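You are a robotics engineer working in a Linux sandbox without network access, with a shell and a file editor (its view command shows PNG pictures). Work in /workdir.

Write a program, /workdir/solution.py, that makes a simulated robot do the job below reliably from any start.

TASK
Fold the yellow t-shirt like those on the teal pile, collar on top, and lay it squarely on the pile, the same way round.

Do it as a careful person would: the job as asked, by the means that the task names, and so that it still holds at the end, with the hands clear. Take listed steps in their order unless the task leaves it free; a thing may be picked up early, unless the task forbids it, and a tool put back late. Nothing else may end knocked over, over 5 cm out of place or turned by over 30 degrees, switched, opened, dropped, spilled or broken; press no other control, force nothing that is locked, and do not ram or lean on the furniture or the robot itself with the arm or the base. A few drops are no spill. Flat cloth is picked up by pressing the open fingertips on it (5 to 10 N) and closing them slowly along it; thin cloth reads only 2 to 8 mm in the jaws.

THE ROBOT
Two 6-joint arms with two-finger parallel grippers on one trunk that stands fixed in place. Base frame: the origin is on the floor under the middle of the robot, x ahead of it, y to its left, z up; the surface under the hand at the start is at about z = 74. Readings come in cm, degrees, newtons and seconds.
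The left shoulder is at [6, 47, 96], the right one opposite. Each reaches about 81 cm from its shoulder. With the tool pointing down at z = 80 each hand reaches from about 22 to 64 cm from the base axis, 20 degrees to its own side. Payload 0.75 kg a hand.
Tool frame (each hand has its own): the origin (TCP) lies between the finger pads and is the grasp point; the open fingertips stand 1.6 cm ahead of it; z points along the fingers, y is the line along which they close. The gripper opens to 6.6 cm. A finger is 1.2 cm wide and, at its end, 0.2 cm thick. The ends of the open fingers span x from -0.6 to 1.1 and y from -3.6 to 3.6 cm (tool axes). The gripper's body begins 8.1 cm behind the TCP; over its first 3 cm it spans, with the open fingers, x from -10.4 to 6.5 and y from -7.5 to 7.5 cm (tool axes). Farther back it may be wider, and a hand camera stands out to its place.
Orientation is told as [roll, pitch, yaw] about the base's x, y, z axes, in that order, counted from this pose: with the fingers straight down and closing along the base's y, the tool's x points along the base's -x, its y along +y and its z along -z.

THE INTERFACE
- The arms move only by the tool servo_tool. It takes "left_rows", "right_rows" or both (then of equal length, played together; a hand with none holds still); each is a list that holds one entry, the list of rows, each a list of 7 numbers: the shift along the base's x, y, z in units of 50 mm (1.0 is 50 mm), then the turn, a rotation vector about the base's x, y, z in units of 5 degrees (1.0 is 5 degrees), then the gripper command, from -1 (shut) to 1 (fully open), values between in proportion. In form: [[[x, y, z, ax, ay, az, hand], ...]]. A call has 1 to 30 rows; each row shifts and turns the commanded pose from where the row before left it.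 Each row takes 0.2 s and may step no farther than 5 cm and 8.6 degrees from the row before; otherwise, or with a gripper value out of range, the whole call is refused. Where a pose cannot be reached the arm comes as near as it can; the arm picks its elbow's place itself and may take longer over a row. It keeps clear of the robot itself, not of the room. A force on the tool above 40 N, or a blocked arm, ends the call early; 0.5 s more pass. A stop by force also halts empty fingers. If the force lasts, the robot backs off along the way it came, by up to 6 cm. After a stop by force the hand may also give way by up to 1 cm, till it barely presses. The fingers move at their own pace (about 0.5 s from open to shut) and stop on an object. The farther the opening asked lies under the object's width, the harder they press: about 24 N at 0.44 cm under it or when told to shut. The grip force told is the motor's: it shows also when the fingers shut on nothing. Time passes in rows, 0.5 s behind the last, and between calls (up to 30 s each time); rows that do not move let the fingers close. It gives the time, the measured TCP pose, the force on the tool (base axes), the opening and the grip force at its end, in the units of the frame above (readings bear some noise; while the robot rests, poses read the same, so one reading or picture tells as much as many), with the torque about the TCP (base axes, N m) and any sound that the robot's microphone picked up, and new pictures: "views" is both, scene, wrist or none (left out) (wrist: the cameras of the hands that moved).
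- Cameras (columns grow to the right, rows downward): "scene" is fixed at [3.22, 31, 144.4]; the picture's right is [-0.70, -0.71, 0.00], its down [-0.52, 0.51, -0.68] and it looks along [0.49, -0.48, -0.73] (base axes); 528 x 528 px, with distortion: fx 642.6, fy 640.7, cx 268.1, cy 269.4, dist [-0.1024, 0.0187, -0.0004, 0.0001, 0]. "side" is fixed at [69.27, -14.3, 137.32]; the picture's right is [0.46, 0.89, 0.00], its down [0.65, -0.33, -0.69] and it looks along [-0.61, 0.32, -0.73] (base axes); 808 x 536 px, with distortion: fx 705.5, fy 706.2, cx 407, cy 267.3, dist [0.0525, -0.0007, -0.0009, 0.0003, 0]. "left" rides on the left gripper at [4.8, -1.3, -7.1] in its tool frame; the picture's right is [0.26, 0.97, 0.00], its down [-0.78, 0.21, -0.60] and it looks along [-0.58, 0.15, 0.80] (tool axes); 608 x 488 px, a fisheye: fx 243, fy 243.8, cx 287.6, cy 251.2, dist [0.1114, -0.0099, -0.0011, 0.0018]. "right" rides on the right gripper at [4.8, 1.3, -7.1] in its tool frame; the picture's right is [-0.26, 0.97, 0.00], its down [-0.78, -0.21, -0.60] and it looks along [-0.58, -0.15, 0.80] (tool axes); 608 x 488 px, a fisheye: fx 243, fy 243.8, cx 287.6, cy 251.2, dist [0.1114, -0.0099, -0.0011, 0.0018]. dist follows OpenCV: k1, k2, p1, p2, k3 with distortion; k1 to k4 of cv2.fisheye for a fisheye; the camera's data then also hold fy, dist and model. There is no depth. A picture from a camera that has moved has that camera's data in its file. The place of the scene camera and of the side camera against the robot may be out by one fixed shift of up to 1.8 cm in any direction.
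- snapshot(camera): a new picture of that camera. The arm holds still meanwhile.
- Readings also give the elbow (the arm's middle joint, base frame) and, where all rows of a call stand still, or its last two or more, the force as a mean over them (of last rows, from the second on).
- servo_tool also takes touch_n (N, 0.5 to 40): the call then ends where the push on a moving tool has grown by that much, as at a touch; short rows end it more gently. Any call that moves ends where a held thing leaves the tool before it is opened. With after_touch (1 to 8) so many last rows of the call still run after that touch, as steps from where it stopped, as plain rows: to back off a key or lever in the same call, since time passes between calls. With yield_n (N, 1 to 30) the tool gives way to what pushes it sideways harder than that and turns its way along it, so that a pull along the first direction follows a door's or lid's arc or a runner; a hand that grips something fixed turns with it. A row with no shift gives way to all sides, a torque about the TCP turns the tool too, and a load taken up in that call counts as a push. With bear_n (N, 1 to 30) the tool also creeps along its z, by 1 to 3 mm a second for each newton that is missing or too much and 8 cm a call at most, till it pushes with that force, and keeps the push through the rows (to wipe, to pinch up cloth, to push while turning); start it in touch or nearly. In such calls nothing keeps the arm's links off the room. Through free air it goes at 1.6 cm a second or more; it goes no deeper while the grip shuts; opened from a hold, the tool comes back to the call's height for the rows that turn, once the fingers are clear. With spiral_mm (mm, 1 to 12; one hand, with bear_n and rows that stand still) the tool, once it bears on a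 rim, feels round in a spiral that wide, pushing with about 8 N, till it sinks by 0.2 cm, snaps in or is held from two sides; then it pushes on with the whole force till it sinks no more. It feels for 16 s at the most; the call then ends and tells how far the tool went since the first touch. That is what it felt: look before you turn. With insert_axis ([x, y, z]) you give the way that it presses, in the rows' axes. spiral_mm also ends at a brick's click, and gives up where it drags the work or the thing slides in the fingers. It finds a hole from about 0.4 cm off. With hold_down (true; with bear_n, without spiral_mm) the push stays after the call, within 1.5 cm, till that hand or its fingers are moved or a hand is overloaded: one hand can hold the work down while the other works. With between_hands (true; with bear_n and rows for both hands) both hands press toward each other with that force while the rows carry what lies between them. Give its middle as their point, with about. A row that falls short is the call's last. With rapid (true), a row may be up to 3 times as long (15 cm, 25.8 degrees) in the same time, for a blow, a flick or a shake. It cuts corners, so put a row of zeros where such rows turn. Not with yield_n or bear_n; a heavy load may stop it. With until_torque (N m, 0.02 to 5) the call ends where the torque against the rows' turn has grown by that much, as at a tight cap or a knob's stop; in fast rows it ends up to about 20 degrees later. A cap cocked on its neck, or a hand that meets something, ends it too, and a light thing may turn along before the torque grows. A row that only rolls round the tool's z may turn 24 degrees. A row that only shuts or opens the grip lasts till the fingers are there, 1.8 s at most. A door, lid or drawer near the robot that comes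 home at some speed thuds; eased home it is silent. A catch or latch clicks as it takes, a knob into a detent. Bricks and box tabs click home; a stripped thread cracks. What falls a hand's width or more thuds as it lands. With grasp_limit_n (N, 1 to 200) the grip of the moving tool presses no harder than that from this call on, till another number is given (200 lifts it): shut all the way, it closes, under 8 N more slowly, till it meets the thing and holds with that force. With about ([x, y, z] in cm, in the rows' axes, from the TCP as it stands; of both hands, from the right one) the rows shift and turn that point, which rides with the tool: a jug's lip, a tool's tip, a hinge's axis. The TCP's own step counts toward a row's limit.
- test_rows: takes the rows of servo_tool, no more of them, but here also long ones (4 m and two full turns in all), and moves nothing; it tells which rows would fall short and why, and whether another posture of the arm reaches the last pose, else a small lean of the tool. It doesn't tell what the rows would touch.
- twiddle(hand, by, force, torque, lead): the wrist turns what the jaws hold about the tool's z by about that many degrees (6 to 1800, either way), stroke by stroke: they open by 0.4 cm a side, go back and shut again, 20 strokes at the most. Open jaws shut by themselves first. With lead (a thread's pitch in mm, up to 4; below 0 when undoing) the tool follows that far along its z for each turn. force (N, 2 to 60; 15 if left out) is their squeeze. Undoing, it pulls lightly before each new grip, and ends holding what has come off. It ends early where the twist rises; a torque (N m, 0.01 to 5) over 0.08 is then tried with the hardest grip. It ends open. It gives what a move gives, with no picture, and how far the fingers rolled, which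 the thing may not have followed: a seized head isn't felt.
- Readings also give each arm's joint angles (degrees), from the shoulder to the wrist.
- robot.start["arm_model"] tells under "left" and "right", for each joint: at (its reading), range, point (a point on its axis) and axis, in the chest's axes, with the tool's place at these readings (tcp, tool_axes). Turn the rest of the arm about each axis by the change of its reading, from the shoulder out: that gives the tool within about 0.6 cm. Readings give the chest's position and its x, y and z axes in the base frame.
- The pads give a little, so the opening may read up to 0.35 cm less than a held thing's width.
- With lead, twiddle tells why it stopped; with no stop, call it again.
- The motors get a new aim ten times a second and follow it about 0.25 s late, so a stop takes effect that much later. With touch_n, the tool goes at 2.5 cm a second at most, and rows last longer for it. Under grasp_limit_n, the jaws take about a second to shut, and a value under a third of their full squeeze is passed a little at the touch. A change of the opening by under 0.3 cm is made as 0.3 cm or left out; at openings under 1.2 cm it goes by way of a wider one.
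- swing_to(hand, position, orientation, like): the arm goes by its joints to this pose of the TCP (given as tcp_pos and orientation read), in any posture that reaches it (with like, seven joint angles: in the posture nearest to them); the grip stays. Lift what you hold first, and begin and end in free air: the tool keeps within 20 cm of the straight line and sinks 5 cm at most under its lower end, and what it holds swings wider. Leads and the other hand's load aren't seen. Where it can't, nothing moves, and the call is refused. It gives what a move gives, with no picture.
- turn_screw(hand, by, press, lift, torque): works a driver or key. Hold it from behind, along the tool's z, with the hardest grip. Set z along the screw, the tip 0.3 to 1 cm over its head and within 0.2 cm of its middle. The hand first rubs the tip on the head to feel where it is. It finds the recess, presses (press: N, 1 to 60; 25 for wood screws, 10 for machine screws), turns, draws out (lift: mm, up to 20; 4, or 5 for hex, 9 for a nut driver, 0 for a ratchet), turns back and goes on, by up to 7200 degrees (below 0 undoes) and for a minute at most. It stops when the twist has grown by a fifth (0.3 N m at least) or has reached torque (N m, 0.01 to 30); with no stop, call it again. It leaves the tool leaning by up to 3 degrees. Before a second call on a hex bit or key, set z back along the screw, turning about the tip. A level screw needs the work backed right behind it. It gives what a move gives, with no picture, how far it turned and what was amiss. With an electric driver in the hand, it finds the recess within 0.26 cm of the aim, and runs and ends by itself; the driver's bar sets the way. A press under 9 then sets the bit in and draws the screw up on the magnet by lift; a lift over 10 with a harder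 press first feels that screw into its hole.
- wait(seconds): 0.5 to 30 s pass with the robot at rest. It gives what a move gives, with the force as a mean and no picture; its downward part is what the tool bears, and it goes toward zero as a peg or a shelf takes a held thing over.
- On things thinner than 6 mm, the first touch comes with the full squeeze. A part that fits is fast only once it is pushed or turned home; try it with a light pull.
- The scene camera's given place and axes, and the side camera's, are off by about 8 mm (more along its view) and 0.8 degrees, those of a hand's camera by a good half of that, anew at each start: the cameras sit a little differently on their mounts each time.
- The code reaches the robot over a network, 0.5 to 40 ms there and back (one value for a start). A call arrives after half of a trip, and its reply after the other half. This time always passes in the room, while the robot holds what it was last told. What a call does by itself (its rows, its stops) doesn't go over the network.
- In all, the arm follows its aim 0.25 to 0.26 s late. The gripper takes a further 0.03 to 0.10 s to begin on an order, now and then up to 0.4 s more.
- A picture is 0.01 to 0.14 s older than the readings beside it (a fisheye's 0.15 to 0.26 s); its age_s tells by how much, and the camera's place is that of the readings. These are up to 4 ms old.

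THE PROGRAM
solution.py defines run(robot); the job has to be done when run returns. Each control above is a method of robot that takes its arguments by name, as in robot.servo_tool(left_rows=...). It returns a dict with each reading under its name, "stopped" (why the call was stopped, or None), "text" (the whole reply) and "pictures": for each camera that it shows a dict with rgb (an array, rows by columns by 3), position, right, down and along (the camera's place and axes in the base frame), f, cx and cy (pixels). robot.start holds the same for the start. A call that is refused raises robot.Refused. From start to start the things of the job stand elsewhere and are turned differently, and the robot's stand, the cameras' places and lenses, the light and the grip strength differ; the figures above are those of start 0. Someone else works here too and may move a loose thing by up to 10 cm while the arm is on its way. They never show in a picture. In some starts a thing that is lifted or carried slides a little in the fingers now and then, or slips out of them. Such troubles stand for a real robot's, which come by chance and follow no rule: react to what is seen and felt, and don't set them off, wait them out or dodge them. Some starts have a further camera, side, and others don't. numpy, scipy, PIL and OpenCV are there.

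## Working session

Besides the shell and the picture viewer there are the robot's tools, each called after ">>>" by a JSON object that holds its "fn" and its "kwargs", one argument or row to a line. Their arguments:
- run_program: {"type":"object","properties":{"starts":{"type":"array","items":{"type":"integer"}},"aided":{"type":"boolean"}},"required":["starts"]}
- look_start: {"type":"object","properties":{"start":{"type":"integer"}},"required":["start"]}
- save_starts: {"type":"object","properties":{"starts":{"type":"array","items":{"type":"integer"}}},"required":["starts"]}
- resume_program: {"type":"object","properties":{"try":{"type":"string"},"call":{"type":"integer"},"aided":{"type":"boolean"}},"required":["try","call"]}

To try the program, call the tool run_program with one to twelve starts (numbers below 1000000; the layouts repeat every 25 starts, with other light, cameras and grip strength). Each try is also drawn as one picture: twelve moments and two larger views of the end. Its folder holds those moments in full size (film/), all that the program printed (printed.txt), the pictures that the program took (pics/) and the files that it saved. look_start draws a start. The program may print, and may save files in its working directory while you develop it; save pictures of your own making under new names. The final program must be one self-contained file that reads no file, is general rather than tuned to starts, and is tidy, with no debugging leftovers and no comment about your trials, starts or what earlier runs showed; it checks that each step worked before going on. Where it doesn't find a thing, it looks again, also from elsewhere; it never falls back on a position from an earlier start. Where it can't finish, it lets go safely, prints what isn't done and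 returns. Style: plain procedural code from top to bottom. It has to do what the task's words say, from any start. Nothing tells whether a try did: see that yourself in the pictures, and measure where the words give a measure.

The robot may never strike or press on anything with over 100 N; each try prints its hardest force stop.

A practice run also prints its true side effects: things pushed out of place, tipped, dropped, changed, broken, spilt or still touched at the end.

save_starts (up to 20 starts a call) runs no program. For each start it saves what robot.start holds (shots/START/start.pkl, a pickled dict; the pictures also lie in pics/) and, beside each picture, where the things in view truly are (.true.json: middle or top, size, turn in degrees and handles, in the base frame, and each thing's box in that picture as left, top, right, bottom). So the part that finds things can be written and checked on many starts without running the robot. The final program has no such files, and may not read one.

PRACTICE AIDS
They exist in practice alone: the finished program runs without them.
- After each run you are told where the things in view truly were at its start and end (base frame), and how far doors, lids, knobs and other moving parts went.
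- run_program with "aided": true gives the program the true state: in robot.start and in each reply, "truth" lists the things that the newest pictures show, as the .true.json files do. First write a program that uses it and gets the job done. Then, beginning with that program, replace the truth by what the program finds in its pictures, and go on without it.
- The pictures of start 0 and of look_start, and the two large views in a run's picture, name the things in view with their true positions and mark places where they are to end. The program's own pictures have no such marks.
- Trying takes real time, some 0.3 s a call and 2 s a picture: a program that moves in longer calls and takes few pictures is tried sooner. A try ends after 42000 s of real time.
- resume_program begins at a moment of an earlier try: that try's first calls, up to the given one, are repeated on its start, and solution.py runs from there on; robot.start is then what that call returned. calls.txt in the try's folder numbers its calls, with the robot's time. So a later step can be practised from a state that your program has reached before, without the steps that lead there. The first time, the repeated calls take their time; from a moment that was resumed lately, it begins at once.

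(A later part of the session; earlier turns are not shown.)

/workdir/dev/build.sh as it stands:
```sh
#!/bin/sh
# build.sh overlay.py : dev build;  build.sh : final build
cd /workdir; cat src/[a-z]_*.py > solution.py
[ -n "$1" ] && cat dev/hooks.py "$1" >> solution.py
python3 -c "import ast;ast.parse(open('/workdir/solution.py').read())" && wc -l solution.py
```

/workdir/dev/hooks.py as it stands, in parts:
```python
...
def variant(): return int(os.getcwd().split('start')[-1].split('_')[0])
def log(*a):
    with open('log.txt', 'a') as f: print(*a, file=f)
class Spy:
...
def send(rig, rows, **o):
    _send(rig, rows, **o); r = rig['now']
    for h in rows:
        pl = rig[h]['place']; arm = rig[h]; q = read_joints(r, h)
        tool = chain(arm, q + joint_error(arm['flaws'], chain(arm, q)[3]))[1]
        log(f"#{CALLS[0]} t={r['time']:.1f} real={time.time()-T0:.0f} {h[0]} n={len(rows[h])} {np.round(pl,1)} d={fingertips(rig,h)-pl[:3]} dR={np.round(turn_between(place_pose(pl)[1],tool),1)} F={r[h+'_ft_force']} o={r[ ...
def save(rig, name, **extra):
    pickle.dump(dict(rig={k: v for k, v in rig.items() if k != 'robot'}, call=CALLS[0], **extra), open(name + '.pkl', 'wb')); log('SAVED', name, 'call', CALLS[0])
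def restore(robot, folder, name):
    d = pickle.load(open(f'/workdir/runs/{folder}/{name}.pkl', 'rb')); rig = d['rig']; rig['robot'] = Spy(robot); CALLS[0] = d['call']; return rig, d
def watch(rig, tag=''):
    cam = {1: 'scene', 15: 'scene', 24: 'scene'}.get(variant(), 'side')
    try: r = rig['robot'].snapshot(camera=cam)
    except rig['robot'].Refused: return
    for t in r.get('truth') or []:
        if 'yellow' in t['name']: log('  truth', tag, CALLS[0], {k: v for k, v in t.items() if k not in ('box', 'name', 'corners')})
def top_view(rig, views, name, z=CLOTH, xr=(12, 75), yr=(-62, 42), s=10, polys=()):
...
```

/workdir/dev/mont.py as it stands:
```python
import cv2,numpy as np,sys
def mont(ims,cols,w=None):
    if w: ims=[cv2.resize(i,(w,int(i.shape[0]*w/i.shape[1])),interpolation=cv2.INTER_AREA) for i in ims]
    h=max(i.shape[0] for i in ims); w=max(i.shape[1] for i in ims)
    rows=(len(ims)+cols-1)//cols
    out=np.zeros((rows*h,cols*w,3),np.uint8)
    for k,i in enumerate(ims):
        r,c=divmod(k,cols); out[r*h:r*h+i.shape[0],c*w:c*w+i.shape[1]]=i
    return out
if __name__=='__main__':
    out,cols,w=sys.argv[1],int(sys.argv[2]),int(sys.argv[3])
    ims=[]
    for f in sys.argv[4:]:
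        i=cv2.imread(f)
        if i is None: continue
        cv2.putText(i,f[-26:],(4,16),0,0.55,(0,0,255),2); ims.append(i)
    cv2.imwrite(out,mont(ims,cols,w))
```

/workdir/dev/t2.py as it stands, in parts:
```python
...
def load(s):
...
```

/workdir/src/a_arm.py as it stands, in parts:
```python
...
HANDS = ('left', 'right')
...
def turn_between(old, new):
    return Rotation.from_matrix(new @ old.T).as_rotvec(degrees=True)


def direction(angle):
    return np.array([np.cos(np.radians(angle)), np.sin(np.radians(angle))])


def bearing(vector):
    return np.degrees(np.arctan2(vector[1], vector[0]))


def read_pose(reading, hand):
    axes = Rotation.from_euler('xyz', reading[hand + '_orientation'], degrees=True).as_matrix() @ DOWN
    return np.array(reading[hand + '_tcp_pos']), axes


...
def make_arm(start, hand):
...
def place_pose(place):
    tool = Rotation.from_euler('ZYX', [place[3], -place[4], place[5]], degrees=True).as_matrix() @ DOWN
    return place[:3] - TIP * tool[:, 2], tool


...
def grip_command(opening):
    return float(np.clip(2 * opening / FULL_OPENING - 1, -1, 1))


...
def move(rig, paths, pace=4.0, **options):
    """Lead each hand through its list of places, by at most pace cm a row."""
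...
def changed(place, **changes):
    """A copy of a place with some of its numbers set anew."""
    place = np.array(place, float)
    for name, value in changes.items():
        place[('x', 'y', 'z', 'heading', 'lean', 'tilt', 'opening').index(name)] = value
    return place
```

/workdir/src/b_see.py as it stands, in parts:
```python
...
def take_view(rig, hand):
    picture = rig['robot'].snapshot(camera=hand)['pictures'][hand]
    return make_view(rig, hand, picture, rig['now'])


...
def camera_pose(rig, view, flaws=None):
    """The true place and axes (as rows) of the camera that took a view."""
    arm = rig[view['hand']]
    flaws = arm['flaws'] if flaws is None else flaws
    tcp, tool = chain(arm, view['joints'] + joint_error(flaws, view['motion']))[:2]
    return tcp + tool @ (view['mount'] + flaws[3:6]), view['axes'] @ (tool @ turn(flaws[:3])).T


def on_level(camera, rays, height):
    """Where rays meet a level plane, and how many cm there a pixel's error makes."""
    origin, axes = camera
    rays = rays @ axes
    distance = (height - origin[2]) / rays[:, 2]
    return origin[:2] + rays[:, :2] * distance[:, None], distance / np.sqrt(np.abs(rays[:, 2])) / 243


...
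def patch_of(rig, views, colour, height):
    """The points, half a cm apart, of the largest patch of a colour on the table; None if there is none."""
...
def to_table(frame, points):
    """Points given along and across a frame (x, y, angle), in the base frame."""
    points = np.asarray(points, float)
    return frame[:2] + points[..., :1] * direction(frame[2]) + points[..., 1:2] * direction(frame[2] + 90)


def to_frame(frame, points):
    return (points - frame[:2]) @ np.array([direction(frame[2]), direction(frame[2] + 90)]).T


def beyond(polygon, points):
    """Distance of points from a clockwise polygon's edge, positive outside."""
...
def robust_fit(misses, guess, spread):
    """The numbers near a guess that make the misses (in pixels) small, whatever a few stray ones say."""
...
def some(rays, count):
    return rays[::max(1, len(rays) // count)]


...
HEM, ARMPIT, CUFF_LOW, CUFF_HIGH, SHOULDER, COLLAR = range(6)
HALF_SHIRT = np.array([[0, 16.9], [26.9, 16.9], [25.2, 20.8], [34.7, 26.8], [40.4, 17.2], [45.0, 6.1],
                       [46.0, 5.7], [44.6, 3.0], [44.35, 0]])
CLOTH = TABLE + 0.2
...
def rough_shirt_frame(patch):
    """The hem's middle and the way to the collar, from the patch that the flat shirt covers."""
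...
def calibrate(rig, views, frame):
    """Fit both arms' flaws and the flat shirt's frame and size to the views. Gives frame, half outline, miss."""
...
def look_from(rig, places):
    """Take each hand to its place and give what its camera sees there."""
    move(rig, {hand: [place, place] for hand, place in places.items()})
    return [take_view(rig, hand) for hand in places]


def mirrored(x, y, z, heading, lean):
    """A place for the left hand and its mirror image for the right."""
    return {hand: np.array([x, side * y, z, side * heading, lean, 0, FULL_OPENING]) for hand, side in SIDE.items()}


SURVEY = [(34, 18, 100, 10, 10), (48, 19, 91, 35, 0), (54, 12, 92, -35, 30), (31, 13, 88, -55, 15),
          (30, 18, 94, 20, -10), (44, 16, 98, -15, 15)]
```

View /workdir/dev/z.png

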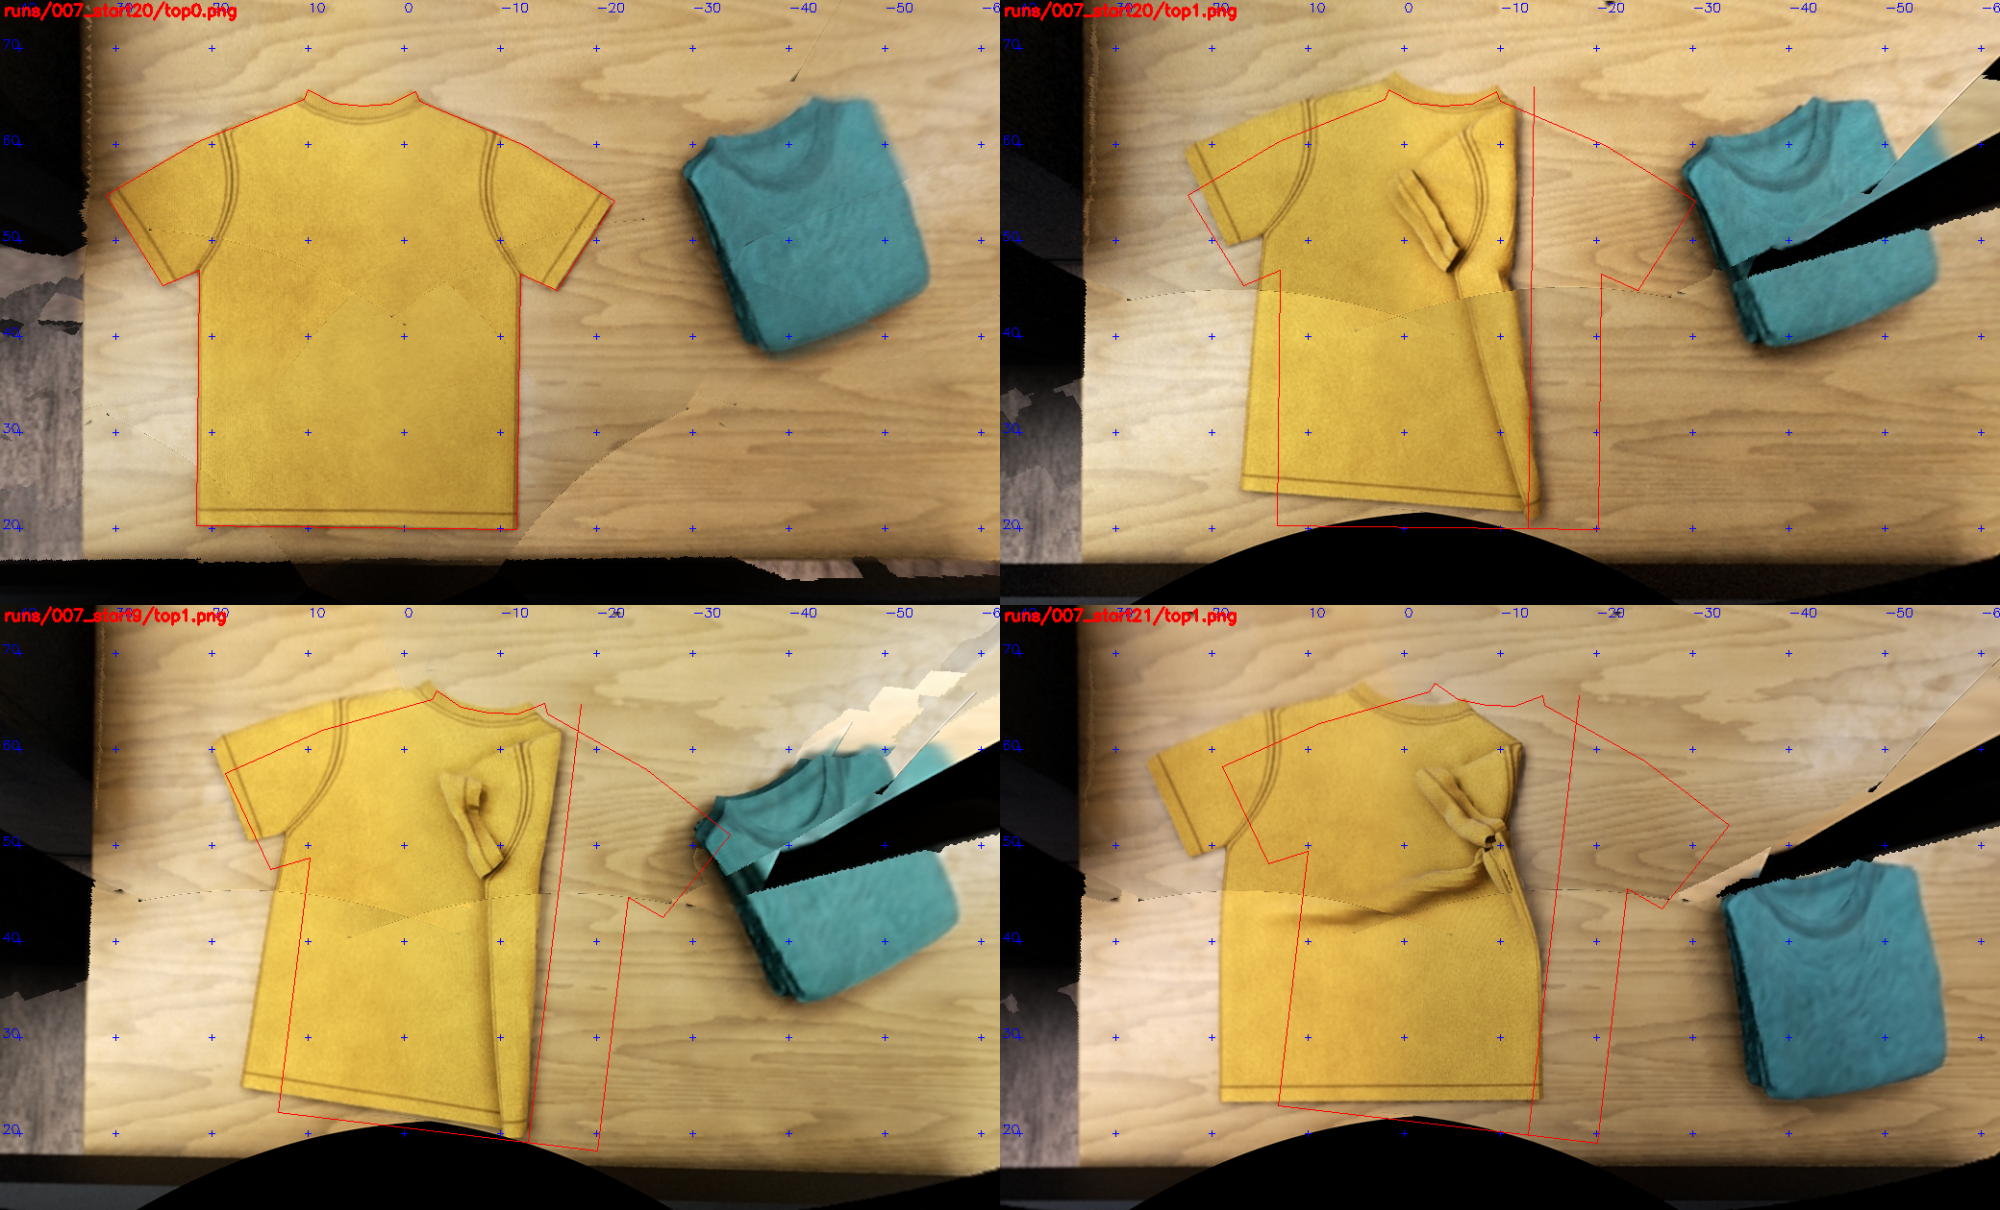

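```bash
cd /workdir
cat > dev/e2.py <<'E'
def feasible(rig, hand, place):
    tcp, tool = read_pose(rig['now'], hand); rows = []
    for p in (changed(place, z=92), place):
        t, R = place_pose(p); rows.append([*(t - tcp) / 5, *turn_between(tool, R) / 5, grip_command(p[6])]); tcp, tool = t, R
    r = rig['robot'].test_rows(**{hand + '_rows': [rows]})
    return 'every row is in reach' in r['text'], r['text']
def run(robot):
    rig = {'robot': Spy(robot), 'now': robot.start, **{h: make_arm(robot.start, h) for h in HANDS}}
    move(rig, {'left': [np.array([35, 35, 104, 0, 0, 0, 6.6])], 'right': [np.array([32, -10, 92, 0, 0, 0, 3])]})
    V = variant()
    heads = {0: (-90, -75, -60), 1: (-45, -30, -15), 2: (0, 15, 30), 3: (45, 60, 75, 90)}[V]
    for hd in heads:
        for lean in (-40, -30, -20, -10, 0, 15):
            lo, hi = 17., 33.
            for _ in range(5):
                x = (lo + hi) / 2; ok, t = feasible(rig, 'right', np.array([x, -8, 73.7, hd, lean, 0, 3.]))
                if ok: hi = x
                else: lo = x; why = t
            log(hd, lean, hi, why[:160].replace('\n', ' '))
E
dev/build.sh dev/e2.py
```

```text
435 solution.py
```

>>> {"fn": "run_program", "kwargs": {
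  "starts": [0,1,2,3],
  "aided": true
}}

```text
start 0: the program ran to its end; ended at 4 s after 91 calls; force stops 0; side effects: none; picture: runs/008_start0/film.png
truly, at the start (base frame, cm): yellow t-shirt middle [42.2, 4.2, 74.2], its own corners (two of the hem, then the upper outer ends) [[19.1, -12.6, 74.2], [19.0, 20.7, 74.2], [53.6, 29.5, 74.3], [53.8, -21.0, 74.3]], the middle of its top edge [62.5, 4.3, 74.2], 100% lying open; folded teal t-shirt middle [37.1, -42.4, 77.1], turned -88.0 degrees; folded teal t-shirt middle [38.2, -43.1, 75.0], turned -90.0 degrees
truly, at the end (base frame, cm): yellow t-shirt middle [42.2, 4.2, 74.2], its own corners (two of the hem, then the upper outer ends) [[19.1, -12.6, 74.2], [19.0, 20.7, 74.2], [53.6, 29.5, 74.3], [53.8, -21.0, 74.3]], the middle of its top edge [62.5, 4.3, 74.2], 100% lying open; folded teal t-shirt middle [37.1, -42.4, 77.1], turned -88.0 degrees; folded teal t-shirt middle [38.2, -43.1, 75.0], turned -90.0 degrees

start 1: the program ran to its end; ended at 5 s after 91 calls; force stops 0; side effects: none; picture: runs/008_start1/film.png
truly, at the start (base frame, cm): yellow t-shirt middle [42.6, 10.3, 74.2], its own corners (two of the hem, then the upper outer ends) [[18.4, -4.8, 74.2], [20.6, 28.4, 74.2], [55.7, 34.7, 74.3], [52.4, -15.7, 74.3]], the middle of its top edge [62.8, 8.9, 74.2], 100% lying open; folded teal t-shirt middle [49.2, -30.9, 77.1], turned -86.0 degrees; folded teal t-shirt middle [50.6, -31.5, 75.0], turned -89.0 degrees
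truly, at the end (base frame, cm): yellow t-shirt middle [42.6, 10.3, 74.2], its own corners (two of the hem, then the upper outer ends) [[18.4, -4.8, 74.2], [20.6, 28.4, 74.2], [55.7, 34.7, 74.3], [52.4, -15.7, 74.3]], the middle of its top edge [62.8, 8.9, 74.2], 100% lying open; folded teal t-shirt middle [49.2, -30.9, 77.1], turned -86.0 degrees; folded teal t-shirt middle [50.6, -31.5, 75.0], turned -89.0 degrees

start 2: the program ran to its end; ended at 3 s after 91 calls; force stops 0; side effects: none; picture: runs/008_start2/film.png
truly, at the start (base frame, cm): yellow t-shirt middle [42.3, 5.0, 74.2], its own corners (two of the hem, then the upper outer ends) [[18.1, -10.2, 74.2], [20.3, 23.1, 74.2], [55.4, 29.4, 74.3], [52.1, -21.0, 74.3]], the middle of its top edge [62.5, 3.7, 74.2], 100% lying open
truly, at the end (base frame, cm): yellow t-shirt middle [42.3, 5.0, 74.2], its own corners (two of the hem, then the upper outer ends) [[18.1, -10.2, 74.2], [20.3, 23.1, 74.2], [55.4, 29.4, 74.3], [52.1, -21.0, 74.3]], the middle of its top edge [62.5, 3.7, 74.2], 100% lying open; folded teal t-shirt middle [39.9, -40.4, 77.1], turned -109.0 degrees; folded teal t-shirt middle [40.5, -41.3, 75.0], turned -111.0 degrees

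start 3: the program ran to its end; ended at 3 s after 121 calls; force stops 0; side effects: none; picture: runs/008_start3/film.png
truly, at the start (base frame, cm): yellow t-shirt middle [42.7, 1.3, 74.2], its own corners (two of the hem, then the upper outer ends) [[19.2, -14.9, 74.2], [19.9, 18.4, 74.2], [54.7, 26.3, 74.3], [53.7, -24.2, 74.3]], the middle of its top edge [63.0, 0.9, 74.2], 100% lying open; folded teal t-shirt middle [42.5, -36.6, 77.1], turned -91.0 degrees; folded teal t-shirt middle [43.6, -37.5, 75.0], turned -94.0 degrees
truly, at the end (base frame, cm): yellow t-shirt middle [42.7, 1.3, 74.2], its own corners (two of the hem, then the upper outer ends) [[19.2, -14.9, 74.2], [19.9, 18.4, 74.2], [54.7, 26.3, 74.3], [53.7, -24.2, 74.3]], the middle of its top edge [63.0, 0.9, 74.2], 100% lying open; folded teal t-shirt middle [42.5, -36.6, 77.1], turned -91.0 degrees; folded teal t-shirt middle [43.6, -37.5, 75.0], turned -94.0 degrees
```

```bash
cd /workdir; cat runs/008_start{0,1,2,3}/log.txt | grep -v '^#' | awk '{printf "%s %s %s | ", $1,$2,$3; if (NR%6==0) print ""}'; grep -v '^#' runs/008_start2/log.txt | head -7 | cut -c1-220
```

```text
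-90 -40 25.5 | -90 -30 25.5 | -90 -20 25.5 | -90 -10 25.5 | -90 0 25.5 | -90 15 25.5 | 
-75 -40 24.0 | -75 -30 24.5 | -75 -20 25.0 | -75 -10 25.5 | -75 0 26.0 | -75 15 26.5 | 
-60 -40 22.5 | -60 -30 23.0 | -60 -20 24.0 | -60 -10 24.5 | -60 0 25.5 | -60 15 26.5 | 
-45 -40 20.5 | -45 -30 21.0 | -45 -20 21.5 | -45 -10 22.5 | -45 0 23.0 | -45 15 24.0 | 
-30 -40 19.5 | -30 -30 19.5 | -30 -20 20.5 | -30 -10 21.5 | -30 0 22.5 | -30 15 25.5 | 
-15 -40 19.5 | -15 -30 19.5 | -15 -20 20.0 | -15 -10 21.0 | -15 0 22.0 | -15 15 26.5 | 
0 -40 19.0 | 0 -30 19.0 | 0 -20 19.0 | 0 -10 22.0 | 0 0 24.5 | 0 15 27.0 | 
15 -40 19.0 | 15 -30 19.5 | 15 -20 19.5 | 15 -10 22.0 | 15 0 24.5 | 15 15 27.0 | 
30 -40 19.5 | 30 -30 19.5 | 30 -20 20.5 | 30 -10 22.0 | 30 0 24.0 | 30 15 26.5 | 
45 -40 20.0 | 45 -30 21.0 | 45 -20 22.0 | 45 -10 23.0 | 45 0 24.5 | 45 15 26.0 | 
60 -40 22.0 | 60 -30 23.0 | 60 -20 23.5 | 60 -10 24.5 | 60 0 25.0 | 60 15 26.5 | 
75 -40 24.0 | 75 -30 24.0 | 75 -20 24.5 | 75 -10 25.0 | 75 0 25.5 | 75 15 26.0 | 
90 -40 25.5 | 90 -30 25.5 | 90 -20 25.5 | 90 -10 25.5 | 90 0 25.0 | 90 15 25.0 | 
0 -40 19.0 right hand would fall short: row 2 (row 2: the arm would meet the robot's body; short by 9.2 cm and 0.0 degrees; another posture of the arm reaches the last pos
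0 -30 19.0 right hand would fall short: row 2 (row 2: the arm would meet the robot's body; short by 9.6 cm and 0.0 degrees; another posture of the arm reaches the last pos
0 -20 19.0 right hand would fall short: row 2 (row 2: the arm would meet the robot's body; short by 9.7 cm and 0.0 degrees; another posture of the arm reaches the last pos
0 -10 22.0 right hand would fall short: row 2 (row 2: the arm would meet the robot's body; short by 0.4 cm and 0.0 degrees; no clear posture reaches the last pose from her
0 0 24.5 right hand would fall short: row 2 (row 2: the arm would meet the robot's body; short by 0.6 cm and 0.0 degrees; no clear posture reaches the last pose from her
0 15 27.0 right hand would fall short: row 2 (row 2: the arm would meet the robot's body; short by 2.1 cm and 0.0 degrees; no clear posture reaches the last pose from her
15 -40 19.0 right hand would fall short: row 2 (row 2: the arm would meet the robot's body; short by 9.6 cm and 0.0 degrees; another posture of the arm reaches the last pos
```

```bash
cd /workdir
cat >> src/b_see.py <<'E'


def folded_outline(half, folds):
    """The shirt's outline with its sides folded in; folds gives a side's distance at the hem and shoulder."""
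    halves = []
    for side in (1, -1):
        points = half
        if side in folds:
            near, far = folds[side]
            shoulder = np.interp(far, half[[COLLAR - 0, SHOULDER], 1], half[[COLLAR - 0, SHOULDER], 0])
            points = np.r_[[[0, near], [shoulder, far]], half[COLLAR:]]
        halves.append(points * [1, side])
    return np.r_[halves[0], halves[1][-2::-1]]


def locate_shirt(rig, views, half, frame, folds):
    """Fit the frame and the fold lines of the shirt to the views. Gives frame, folds and the miss."""
    found = [on_level(camera_pose(rig, view), some(view['yellow rays'], 120), CLOTH + 0.2) for view in views]
    points, grain = (np.concatenate(part) for part in zip(*found))

    def unpack(numbers):
        return numbers[:3], dict(zip(folds, numbers[3:].reshape(-1, 2)))

    def misses(numbers):
        return beyond(folded_outline(half, unpack(numbers)[1]), to_frame(numbers, points)) / grain

    guess = np.r_[frame, np.ravel(list(folds.values()))]
    numbers = robust_fit(misses, guess, np.r_[5, 5, 10, np.full(2 * len(folds), 3)])
    return (*unpack(numbers), np.percentile(np.abs(misses(numbers)), 75))
E
sed -i 's/COLLAR - 0/COLLAR/g' src/b_see.py
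python3 - <<'E'
import re
p='/workdir/dev/hooks.py'; s=open(p).read()
s=s.replace("{o or ''} {r['stopped'] or ''}\")","{o or ''} {r['stopped'] or ''}\")\n    odd = [l for l in r['text'].split('\\n') if not l.startswith(('time', 'left_', 'right_', 'chest', 'truth')) and 'allow a turn' not in l]\n    if odd: log('   TEXT', ' / '.join(odd)[:300])")
open(p,'w').write(s)
E
cat > dev/e3.py <<'E'
def pinch(rig, grips, slide, force=7):
    move(rig, {h: [changed(p, z=p[2] + 2.0)] for h, p in grips.items()})
    move(rig, {h: [changed(p, z=p[2] + 0.2)] for h, p in grips.items()}, pace=1.0)
    send(rig, {h: np.array([[0] * 6 + [grip_command(p[6])]] * 5) for h, p in grips.items()}, bear_n=force)
    n = 6
    send(rig, {h: np.array([[*slide[h] / n / 5, 0, 0, 0, 0, grip_command(o)] for o in np.linspace(p[6], 0, n + 1)[1:]] + [[0] * 6 + [-1]]) for h, p in grips.items()}, bear_n=force)
    for h, p in grips.items():
        rig[h]['place'] = changed(p, x=p[0] + slide[h][0], y=p[1] + slide[h][1], opening=0)

# cuff: depth, opening, turn of the closing line from the cuff's normal; hem: heading, lean, min x, v inset of centre, opening; release shift
VARIANTS = {4: ((1.7, 2.7, 0), (-45, -25, 22.5, 0.6, 2.8), 1.5), 20: ((2.3, 3.3, 0), (-60, -30, 24.0, 1.0, 2.8), 1.5),
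            21: ((2.3, 2.3, 0), (90, 25, 26.7, 1.0, 2.6), 1.5), 9: ((1.0, 2.6, 90), (-45, -25, 22.5, 1.4, 2.8), 1.5),
            1: ((2.3, 3.3, 0), (-45, -25, 22.5, 0.6, 3.4), 0.0), 15: ((2.9, 3.9, 0), (-60, -30, 24.0, 1.3, 3.4), 3.0)}

def side_fold(rig, frame, half, s, width, goal_y, tag):
    (d, op, tw), (hh, hl, minx, inset, hop), push = VARIANTS[variant()]
    same, other = ('right', 'left') if s < 0 else ('left', 'right')
    a = bearing(half[CUFF_HIGH] - half[CUFF_LOW]); inward = direction(a - 90); m = np.array([1, s])
    mid = (half[CUFF_HIGH] + half[CUFF_LOW]) / 2
    cuff = mid + inward * (d - op / 2 if tw == 0 else d); cs = inward * op / 2 * (tw == 0)
    hem = np.array([2.5, half[HEM][1] - inset]); hem[0] += max(0, minx - to_table(frame, hem * m)[0])
    hs = direction(hh - 90) * hop / 2 * np.cos(np.radians(hh)) * 0; hs = np.array([0, -hop / 2 * np.cos(np.radians(hh))])
    grips = {same: np.array([*to_table(frame, cuff * m), CLOTH, frame[2] + s * (a - tw), 0, 0, op]),
             other: np.array([*to_table(frame, hem * m), CLOTH, s * hh, hl, 0, hop])}
    slide = {same: to_table(frame, cs * m) - frame[:2], other: to_table(frame, hs * m) - frame[:2]}
    move(rig, {h: [changed(p, z=88)] for h, p in grips.items()})
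    pinch(rig, grips, slide); watch(rig, 'closed')
    held = {same: cuff + cs, other: hem + hs}
    pull = s * max(0.0, s * (goal_y - frame[1])); log('pull', pull)
    fold = width / 2 + 0.6
    def at(h, phi, shift, rise=0.8):
        u, v = held[h]; r = v - fold; f = np.radians(phi)
        xy = to_table(frame, [u, s * (fold + r * np.cos(f))]) + [0, shift]
        z = CLOTH + max(rise * r * np.sin(f), 0) + 1.6 * min(1, phi / 40)
        head = grips[h][3]; k = np.clip((phi - 30) / 120, 0, 1)
        if h == same and tw == 0: head = frame[2] + s * a * (1 - 2 * k)
        return np.array([*xy, z, head, grips[h][4], 0, 0])
    move(rig, {h: [at(h, 12, 0), at(h, 25, 0)] for h in grips}, pace=2.0)
    if pull: move(rig, {h: [at(h, 25, pull)] for h in grips}, pace=2.0)
    watch(rig, 'pulled')
    move(rig, {h: [at(h, p, pull) for p in (50, 70, 90, 110, 130, 150)] for h in grips}, pace=2.5)
    move(rig, {h: [at(h, p, pull) for p in (165, 180)] for h in grips}, pace=1.5)
    watch(rig, 'down'); take_view(rig, same); take_view(rig, other)
    fw = np.r_[-s * direction(frame[2] + 90) * push, np.zeros(5)]
    move(rig, {h: [changed(rig[h]['place'] + fw * k, opening=o) for k, o in ((0.3, 1.3), (0.7, 2.6), (1, 2.6))] + [changed(rig[h]['place'] + fw, opening=2.6, z=84)] for h in grips}, pace=3)
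    return frame + [0, pull, 0]

def survey(rig):
    return look_from(rig, mirrored(30, 13, 94, 0, 0)) + look_from(rig, mirrored(52, 13, 94, -20, 20))

def run(robot):
    rig = {'robot': Spy(robot), 'now': robot.start, **{h: make_arm(robot.start, h) for h in HANDS}}
    views = []
    for spot in SURVEY:
        views += look_from(rig, mirrored(*spot))
    frame = rough_shirt_frame(patch_of(rig, views, 'yellow', CLOTH))
    frame, half, miss = calibrate(rig, views, frame)
    log('calib', frame, half[6] / HALF_SHIRT[6], miss)
    save(rig, 'calib', frame=frame, half=half, views=views)
    s = -1 if frame[1] > 0 else 1; folds = {}
    for side, goal in ((s, s * 1.5), (-s, 0)):
        frame = side_fold(rig, frame, half, side, 18.9, goal, 'f'); log('expected', frame)
        views = survey(rig); folds[side] = (9.45, 9.45); watch(rig, 'end')
        frame, folds, miss = locate_shirt(rig, views, half, frame, folds); log('FIT', frame, folds, miss)
        top_view(rig, views, f'top{len(folds)}', xr=(14, 72), yr=(-30, 30), s=12, polys=[to_table(frame, folded_outline(half, folds))])
        save(rig, f'fold{len(folds)}', frame=frame, half=half, folds=folds, views=views)
E
dev/build.sh dev/e3.py; cd /tmp; python3 - <<'E'
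import sys; sys.path.insert(0,'/workdir'); from solution import *
d=pickle.load(open('/workdir/runs/007_start9/fold1.pkl','rb')); print(locate_shirt(d['rig'],d['views'],d['half'],d['frame'],{-1:(9.45,9.45)}))
E
```

```text
513 solution.py
(array([ 21.76,   0.8 , -11.15]), {-1: array([13.45,  8.83])}, np.float64(2.61143610952714))
```

>>> {"fn": "run_program", "kwargs": {
  "starts": [4,20,21,9,1,15],
  "aided": true
}}

```text
start 4: the program ran to its end; ended at 70 s after 62 calls; force stops 0; side effects: none; picture: runs/009_start4/film.png
truly, at the start (base frame, cm): yellow t-shirt middle [42.1, 5.8, 74.2], its own corners (two of the hem, then the upper outer ends) [[18.8, -10.7, 74.2], [19.1, 22.6, 74.2], [53.8, 30.9, 74.3], [53.4, -19.5, 74.3]], the middle of its top edge [62.4, 5.6, 74.2], 100% lying open; folded teal t-shirt middle [35.4, -31.5, 77.1], turned -99.0 degrees; folded teal t-shirt middle [36.3, -33.0, 75.0], turned -101.0 degrees
truly, at the end (base frame, cm): yellow t-shirt middle [38.3, -1.8, 74.9], its own corners (two of the hem, then the upper outer ends) [[19.8, -3.3, 74.8], [15.2, 8.8, 75.9], [47.4, -5.7, 77.0], [52.5, 2.9, 75.2]], the middle of its top edge [56.8, -2.7, 74.2], 52% lying open; folded teal t-shirt middle [35.4, -31.5, 77.1], turned -99.0 degrees; folded teal t-shirt middle [36.3, -33.0, 75.0], turned -101.0 degrees

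start 20: the program ran to its end; ended at 64 s after 62 calls; force stops 0; side effects: none; picture: runs/009_start20/film.png
truly, at the start (base frame, cm): yellow t-shirt middle [43.5, 4.5, 74.2], its own corners (two of the hem, then the upper outer ends) [[20.2, -11.9, 74.2], [20.5, 21.4, 74.2], [55.3, 29.6, 74.3], [54.7, -20.9, 74.3]], the middle of its top edge [63.8, 4.3, 74.2], 100% lying open
truly, at the end (base frame, cm): yellow t-shirt middle [37.1, -0.4, 74.6], its own corners (two of the hem, then the upper outer ends) [[21.0, -7.5, 75.0], [18.4, 14.5, 74.2], [53.9, 19.5, 74.2], [34.5, -21.4, 74.7]], the middle of its top edge [55.5, -6.2, 74.2], 77% lying open; folded teal t-shirt middle [50.8, -39.5, 77.1], turned -69.0 degrees; folded teal t-shirt middle [52.1, -39.7, 75.0], turned -71.0 degrees

start 21: the program ran to its end; ended at 61 s after 62 calls; force stops 0; side effects: none; picture: runs/009_start21/film.png
truly, at the start (base frame, cm): yellow t-shirt middle [43.9, 4.4, 74.2], its own corners (two of the hem, then the upper outer ends) [[19.0, -9.5, 74.2], [22.8, 23.6, 74.2], [58.2, 28.2, 74.3], [52.4, -22.0, 74.3]], the middle of its top edge [64.1, 2.1, 74.2], 100% lying open; folded teal t-shirt middle [35.8, -42.1, 77.1], turned -80.0 degrees; folded teal t-shirt middle [37.2, -42.0, 75.0], turned -82.0 degrees
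truly, at the end (base frame, cm): yellow t-shirt middle [41.3, -1.9, 74.8], its own corners (two of the hem, then the upper outer ends) [[20.0, -5.1, 76.5], [21.8, 3.9, 76.7], [52.3, -6.0, 77.3], [54.3, 3.2, 74.7]], the middle of its top edge [60.9, -3.0, 74.2], 45% lying open; folded teal t-shirt middle [35.8, -42.1, 77.1], turned -80.0 degrees; folded teal t-shirt middle [37.2, -42.0, 75.0], turned -82.0 degrees

start 9: the program ran to its end; ended at 67 s after 62 calls; force stops 0; side effects: none; picture: runs/009_start9/film.png
truly, at the start (base frame, cm): yellow t-shirt middle [43.0, 3.5, 74.2], its own corners (two of the hem, then the upper outer ends) [[18.3, -10.8, 74.2], [21.6, 22.4, 74.2], [56.9, 27.5, 74.3], [52.0, -22.7, 74.3]], the middle of its top edge [63.2, 1.6, 74.2], 100% lying open; folded teal t-shirt middle [46.7, -40.4, 77.1], turned -61.0 degrees; folded teal t-shirt middle [47.9, -40.9, 75.0], turned -63.0 degrees
truly, at the end (base frame, cm): yellow t-shirt middle [40.0, -2.1, 75.2], its own corners (two of the hem, then the upper outer ends) [[20.8, -5.0, 76.1], [22.4, 12.4, 75.0], [48.2, -3.7, 76.7], [53.6, -1.6, 75.0]], the middle of its top edge [57.6, -5.8, 74.2], 40% lying open; folded teal t-shirt middle [46.7, -40.4, 77.1], turned -61.0 degrees; folded teal t-shirt middle [47.9, -40.9, 75.0], turned -63.0 degrees

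start 1: the program ran to its end; ended at 66 s after 62 calls; force stops 0; side effects: none; picture: runs/009_start1/film.png
truly, at the start (base frame, cm): yellow t-shirt middle [42.6, 10.3, 74.2], its own corners (two of the hem, then the upper outer ends) [[18.4, -4.8, 74.2], [20.6, 28.4, 74.2], [55.7, 34.7, 74.3], [52.4, -15.7, 74.3]], the middle of its top edge [62.8, 8.9, 74.2], 100% lying open; folded teal t-shirt middle [49.2, -30.9, 77.1], turned -86.0 degrees; folded teal t-shirt middle [50.6, -31.5, 75.0], turned -89.0 degrees
truly, at the end (base frame, cm): yellow t-shirt middle [39.0, -1.3, 74.9], its own corners (two of the hem, then the upper outer ends) [[22.7, -7.4, 77.3], [18.6, 13.7, 74.5], [42.6, -0.3, 76.4], [54.5, 2.8, 75.2]], the middle of its top edge [57.8, -4.8, 74.2], 51% lying open; folded teal t-shirt middle [49.2, -30.9, 77.1], turned -86.0 degrees; folded teal t-shirt middle [50.6, -31.5, 75.0], turned -89.0 degrees

start 15: the program ran to its end; ended at 69 s after 61 calls; force stops 4, the hardest at 79 N; side effects: none; picture: runs/009_start15/film.png
truly, at the start (base frame, cm): yellow t-shirt middle [42.1, -0.4, 74.2], its own corners (two of the hem, then the upper outer ends) [[20.0, -18.4, 74.2], [18.0, 14.9, 74.2], [52.1, 25.5, 74.3], [55.1, -24.9, 74.3]], the middle of its top edge [62.4, 0.8, 74.2], 100% lying open; folded teal t-shirt middle [36.6, -46.7, 77.1], turned -110.0 degrees; folded teal t-shirt middle [37.2, -47.5, 75.0], turned -112.0 degrees
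truly, at the end (base frame, cm): yellow t-shirt middle [42.0, 2.4, 74.4], its own corners (two of the hem, then the upper outer ends) [[23.8, -15.6, 74.5], [18.3, 14.5, 74.2], [52.3, 25.0, 74.2], [51.9, 7.0, 75.5]], the middle of its top edge [62.2, 0.2, 74.2], 80% lying open; folded teal t-shirt middle [36.6, -46.7, 77.1], turned -110.0 degrees; folded teal t-shirt middle [37.2, -47.5, 75.0], turned -112.0 degrees
```

```bash
cd /workdir; python3 dev/mont.py dev/z.png 4 500 runs/009_start{4,20,21,9,1,15}/top{1,2}.png; for s in 4 20 21 9 1 15; do echo == $s; grep -E "FIT|expected|TEXT|pull " runs/009_start$s/log.txt | cut -c1-200; grep -A1 -B2 "truth pulled" runs/009_start$s/log.txt | grep '^#' | cut -c1-170;  done
```

```text
== 4
pull -8.241285103475073
   TEXT left hand out of reach, approached as far as the arm can: row 8 (row 8: the arm is stretched; short by 1.0 cm and 1.0 degrees)
expected [19.55 -1.5  -0.29]
FIT [14.34 -2.47 -2.66] {-1: array([8.05, 8.19])} 6.057723595102784
   TEXT right hand out of reach, approached as far as the arm can: row 16 (row 16: the arm is stretched; short by 1.9 cm and 5.0 degrees)
pull 2.473466155227414
expected [14.34  0.   -2.66]
FIT [13.73 -1.34 -0.61] {-1: array([8.8 , 8.92]), 1: array([12.36,  9.25])} 6.738081450534
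#26 t=27.3 real=203 l n=5 [ 22.5 -16.   76.9  45.   25.    0.    0. ] d=[-0.31  4.95 12.56] dR=[-17.3  -1.5  -1.4] F=[0.8, 1.0, 0.3] o=0.27 g=7.0  
#28 t=32.6 real=296 r n=17 [50.  -1.4 80.5 31.8 16.   0.   0. ] d=[ 0.3  -0.34  0.09] dR=[0.5 0.8 0.1] F=[1.8, 0.4, 2.0] o=0.23 g=21.5  
#48 t=57.2 real=582 l n=2 [45.7 19.4 79.2 29.5  0.   0.   0. ] d=[-0.2  -0.23 -0.12] dR=[-0.2 -0.1  0.7] F=[6.0, -4.4, -1.3] o=0.23 g=24.4  
#48 t=57.2 real=582 r n=2 [ 22.4  14.2  76.9 -45.   25.    0.    0. ] d=[-0.64 -2.78 13.6 ] dR=[18.4 -1.3  2.7] F=[0.1, -3.7, 0.0] o=0.0 g=25.0  
#50 t=62.4 real=677 l n=17 [ 44.8  -1.6  80.5 -34.8  13.    0.    0. ] d=[ 0.4   0.14 -0.1 ] dR=[ 0.1  0.7 -0.2] F=[-7.2, 8.5, 0.3] o=0.2 g=23.9  
== 20
pull -6.314181123091032
   TEXT left hand out of reach, approached as far as the arm can: row 8 (row 8: the arm is stretched; short by 0.7 cm and 2.0 degrees)
   TEXT stopped in row 7 (right hand): the held thing left the tool; the commanded pose is now the measured one
expected [20.36 -1.5  -0.63]
FIT [16.12 -1.16 -7.35] {-1: array([ 3.79, 10.48])} 15.80403112005289
   TEXT right hand out of reach, approached as far as the arm can: row 13 (row 13: the arm is stretched; short by 0.9 cm and 3.0 degrees)
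   TEXT right hand out of reach, approached as far as the arm can: row 1 (row 1: the arm is stretched; short by 0.9 cm and 7.0 degrees)
   TEXT right hand out of reach, approached as far as the arm can: row 1 (row 1: the arm is stretched; short by 1.0 cm and 7.0 degrees)
   TEXT right hand out of reach, approached as far as the arm can: row 3 (row 3: joint 2, 3 at its end (1 is at the shoulder); short by 0.0 cm and 0.0 degrees)
pull 1.1606020329532374
expected [16.12  0.   -7.35]
FIT [ 13.73   9.37 -14.7 ] {-1: array([ 8.89, 21.89]), 1: array([ 3.23, 21.06])} 15.04499072194751
#26 t=28.0 real=196 l n=4 [ 24.  -16.   76.9  60.   20.    0.    0. ] d=[-0.41  3.62 12.85] dR=[-23.2  -1.7  -1.9] F=[0.9, 3.1, -0.8] o=0.3 g=5.3  
#28 t=30.3 real=247 r n=17 [51.2 -2.  80.4 31.6 17.   0.   0. ] d=[  0.13 -18.7    0.97] dR=[ -0.4  17.5 -58. ] F=[-1.1, -1.3, -0.7] o=0.0 g=25.8  stopped in row 7 (right
#48 t=52.6 real=366 l n=1 [49.3 16.3 79.1 24.8  0.   0.   0. ] d=[-0.26  0.08 -0.14] dR=[-0.   0.1  0.2] F=[0.9, -0.4, -2.2] o=0.0 g=24.4  
#48 t=52.6 real=366 r n=1 [ 23.8  13.6  76.9 -60.  -30.    0.    0. ] d=[0.15 0.09 0.81] dR=[ 0.8 -0.2 -0.2] F=[-5.0, -8.5, 1.7] o=0.0 g=25.9  
#50 t=55.6 real=369 l n=12 [ 46.7  -3.8  80.4 -39.5  21.    0.    0. ] d=[0.18 0.15 0.27] dR=[-0.7  0.8  0. ] F=[0.3, -1.0, 1.4] o=0.0 g=23.8  
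== 21
pull -8.743954972712611
expected [21.06 -1.5  -6.46]
FIT [19.15 -2.33 -4.32] {-1: array([6.85, 8.69])} 3.519999219684631
pull 2.3322525494841413
expected [19.15  0.   -4.32]
FIT [17.32  0.   -3.48] {-1: array([7.22, 9.19]), 1: array([6.46, 8.46])} 3.238382492799084
#26 t=26.4 real=211 r n=5 [ 49.4 -25.3  79.1 -38.7   0.    0.    0. ] d=[0.06 0.14 0.13] dR=[ 0.5 -0.2 -0.1] F=[6.1, 3.9, -2.0] o=0.37 g=25.3  
#26 t=26.4 real=211 l n=5 [ 26.7 -17.4  77.1 -90.   29.    0.    0. ] d=[0.21 0.07 0.35] dR=[-0.2 -0.3  0.2] F=[-3.3, 9.4, 1.9] o=0.23 g=25.0  
#28 t=29.4 real=273 r n=12 [51.7 -5.  80.4 25.8 13.   0.   0. ] d=[ 0.02 -0.23  0.26] dR=[0.4 0.4 0.1] F=[1.5, 1.5, 2.7] o=0.37 g=25.0  
#48 t=48.9 real=542 l n=2 [51.5 18.1 79.1 28.   0.   0.   0. ] d=[ 0.   -0.13 -0.06] dR=[0.  0.3 0.2] F=[8.1, -5.8, -1.6] o=0.25 g=24.9  
#48 t=48.9 real=542 r n=2 [26.6 14.7 77.1 90.  25.   0.   0. ] d=[0.2  0.16 0.62] dR=[ 0.1 -0.1 -0.1] F=[-3.1, -10.6, 2.1] o=0.3 g=15.9  
#50 t=51.8 real=622 l n=12 [ 49.9  -2.3  80.4 -36.6  23.    0.    0. ] d=[0.1  0.19 0.28] dR=[-0.7  1.   0.1] F=[-6.2, 6.5, 1.8] o=0.23 g=25.3  
== 9
pull -6.973642860177974
   TEXT left hand out of reach, approached as far as the arm can: row 8 (row 8: the arm is stretched; short by 0.6 cm and 1.0 degrees)
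expected [20.32 -1.5  -6.93]
FIT [15.74 -3.65 -9.36] {-1: array([6.35, 4.  ])} 8.06001487096087
   TEXT right hand out of reach, approached as far as the arm can: row 13 (row 13: the arm is stretched; short by 0.6 cm and 6.0 degrees)
pull 3.653234574541889
   TEXT right hand out of reach, approached as far as the arm can: row 6 (row 6: the arm is stretched; short by 0.6 cm and 2.0 degrees)
   TEXT stops so far: 1 / stopped in row 7 (left hand): the arm was blocked (arm near the other arm); the commanded pose is now the measured one
expected [15.74  0.   -9.36]
   TEXT left hand out of reach, approached as far as the arm can: row 1 (row 1: the arm would meet the other arm; short by 0.5 cm and 0.0 degrees) / right hand out of reach, approached as far as the a
   TEXT left hand out of reach, approached as far as the arm can: row 1 (row 1: the arm would meet the other arm; short by 3.4 cm and 7.0 degrees) / right hand out of reach, approached as far as the a
FIT [18.32 -3.68 -0.45] {-1: array([7.27, 0.68]), 1: array([11.44,  3.71])} 9.972322614396182
#26 t=27.5 real=220 l n=4 [ 22.7 -15.7  76.6  45.   25.    0.    0. ] d=[-0.2   4.24 12.85] dR=[-18.4  -1.7  -2.1] F=[2.5, 3.0, -1.2] o=0.25 g=28.8  
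#28 t=32.7 real=327 r n=17 [50.3 -4.3 80.8 50.8 11.   0.   0. ] d=[ 0.18 -0.41 -0.23] dR=[-0.2 -0.1 -0.6] F=[0.8, 1.2, 1.6] o=0.32 g=29.2  
#48 t=54.6 real=607 r n=2 [ 22.3  13.   76.6 -45.   25.    0.    0. ] d=[-0.43 -1.67 11.88] dR=[17.7  0.8  1.9] F=[-0.2, -5.7, -0.7] o=0.0 g=22.6  
#50 t=60.1 real=691 l n=17 [ 45.3  -5.7  80.8 -67.1  23.    0.    0. ] d=[ 0.13 -0.02 -0.05] dR=[ 0.1 -0.1  0. ] F=[1.5, -0.8, 2.9] o=0.41 g=8.8  
== 1
pull -13.62230680980118
   TEXT left hand out of reach, approached as far as the arm can: row 2 (row 2: the arm is stretched; short by 2.0 cm and 7.0 degrees)
expected [19.39 -1.5  -3.88]
FIT [14.22 -3.82 -5.19] {-1: array([3.17, 8.68])} 3.4600196965048515
   TEXT right hand out of reach, approached as far as the arm can: row 1 (row 1: the arm is stretched; short by 1.1 cm and 8.0 degrees)
pull 3.8182859139593095
   TEXT right hand out of reach, approached as far as the arm can: row 6 (row 6: the arm is stretched; short by 0.5 cm and 1.0 degrees)
expected [14.22  0.   -5.19]
FIT [14.1  -1.03 -4.82] {-1: array([5.19, 8.85]), 1: array([12.3 , 10.19])} 5.367984174298365
#26 t=28.5 real=215 r n=7 [ 48.9 -24.1  79.1 -36.2   0.    0.    0. ] d=[-0.4   0.47  0.55] dR=[ 0.7 -0.1  0. ] F=[3.8, 4.7, -1.4] o=0.3 g=32.8  
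#26 t=28.5 real=215 l n=7 [ 22.6 -16.3  76.9  45.   25.    0.    0. ] d=[-0.41  4.49 13.54] dR=[-19.5  -2.   -2.1] F=[1.7, 2.4, -1.4] o=0.18 g=33.0  
#28 t=29.6 real=238 r n=17 [50.3 -3.6 80.4 28.4 12.   0.   0. ] d=[ -1.27 -20.06  -0.18] dR=[  1.1  12.5 -63. ] F=[-10.2, -1.2, 2.5] o=0.3 g=33.5  
#48 t=53.0 real=515 r n=2 [ 22.3  13.8  76.9 -45.   25.    0.    0. ] d=[-0.19 -2.32 13.01] dR=[19.1 -0.2  2.2] F=[-0.8, -7.1, -1.7] o=0.0 g=0.2  
#50 t=58.4 real=614 l n=17 [ 45.   -2.8  80.4 -37.5  16.    0.    0. ] d=[ 0.07  0.15 -0.04] dR=[-0.4  1.  -0.1] F=[0.9, -1.4, 1.7] o=0.18 g=5.1  
== 15
   TEXT right hand out of reach, approached as far as the arm can: row 18 (row 18: the arm is stretched; short by 0.2 cm and 4.0 degrees)
   TEXT stops so far: 1, the hardest at 48 N / stopped in row 9 (left hand): the force on the tool passed its limit at 48 N (the readings are from after the stop); the commanded pose is now the measur
   TEXT stops so far: 2, the hardest at 49 N / stopped in row 3 (left hand): the force on the tool passed its limit at 49 N (the readings are from after the stop); the commanded pose is now the measur
   TEXT stops so far: 2, the hardest at 49 N
   TEXT stops so far: 2, the hardest at 49 N
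pull 3.070027206677754
   TEXT right hand out of reach, approached as far as the arm can: row 2 (row 2: the arm would meet the robot's body; short by 1.6 cm and 1.0 degrees) / stops so far: 3, the hardest at 79 N / stopped 
   TEXT stops so far: 4, the hardest at 79 N / stopped in row 4 (left hand): the force on the tool passed its limit at 40 N (the readings are from after the stop); the commanded pose is now the measur
   TEXT stops so far: 4, the hardest at 79 N
   TEXT stops so far: 4, the hardest at 79 N
   TEXT stops so far: 4, the hardest at 79 N
expected [19.68  1.5   2.45]
   TEXT stops so far: 4, the hardest at 79 N
   TEXT stops so far: 4, the hardest at 79 N
FIT [19.58 -1.58  2.62] {1: array([14.05, 25.07])} 7.327824089460662
   TEXT left hand out of reach, approached as far as the arm can: row 15 (row 15: the arm is stretched; short by 2.3 cm and 7.0 degrees) / stops so far: 4, the hardest at 79 N
   TEXT stops so far: 4, the hardest at 79 N
   TEXT stops so far: 4, the hardest at 79 N
   TEXT stops so far: 4, the hardest at 79 N
   TEXT stops so far: 4, the hardest at 79 N
pull -0.0
   TEXT stops so far: 4, the hardest at 79 N
   TEXT stops so far: 4, the hardest at 79 N
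   TEXT stops so far: 4, the hardest at 79 N
   TEXT stops so far: 4, the hardest at 79 N
expected [19.58 -1.58  2.62]
   TEXT stops so far: 4, the hardest at 79 N
   TEXT stops so far: 4, the hardest at 79 N
FIT [20.35 -7.32  9.61] {1: array([16.58, 26.18]), -1: array([5.31, 7.08])} 8.46056474159751
#26 t=28.3 real=39 r n=2 [ 24.1  15.7  76.7 -60.   20.    0.    0. ] d=[ 0.01 -1.29  0.53] dR=[42.4 23.7  0.2] F=[2.3, 5.9, 1.0] o=0.0 g=24.2  stopped in row 4 (left hand
#28 t=34.3 real=45 l n=17 [ 50.8   3.5  80.1 -29.6  14.    0.    0. ] d=[-0.08  0.19 -1.19] dR=[0.9 0.8 0.4] F=[0.9, -1.1, 1.6] o=0.0 g=0.0  
#47 t=57.9 real=233 l n=4 [ 23.9 -15.4  76.7  60.  -30.    0.    0. ] d=[0.07 0.1  1.85] dR=[-0.7 -0.3  1.4] F=[0.7, -1.3, 1.6] o=0.0 g=25.8  
#49 t=60.9 real=287 r n=12 [50.8 -0.8 80.1 34.7 18.   0.   0. ] d=[-0.02  0.    0.13] dR=[0.7 0.8 0.1] F=[-7.8, -8.7, 0.5] o=0.46 g=4.5  
```

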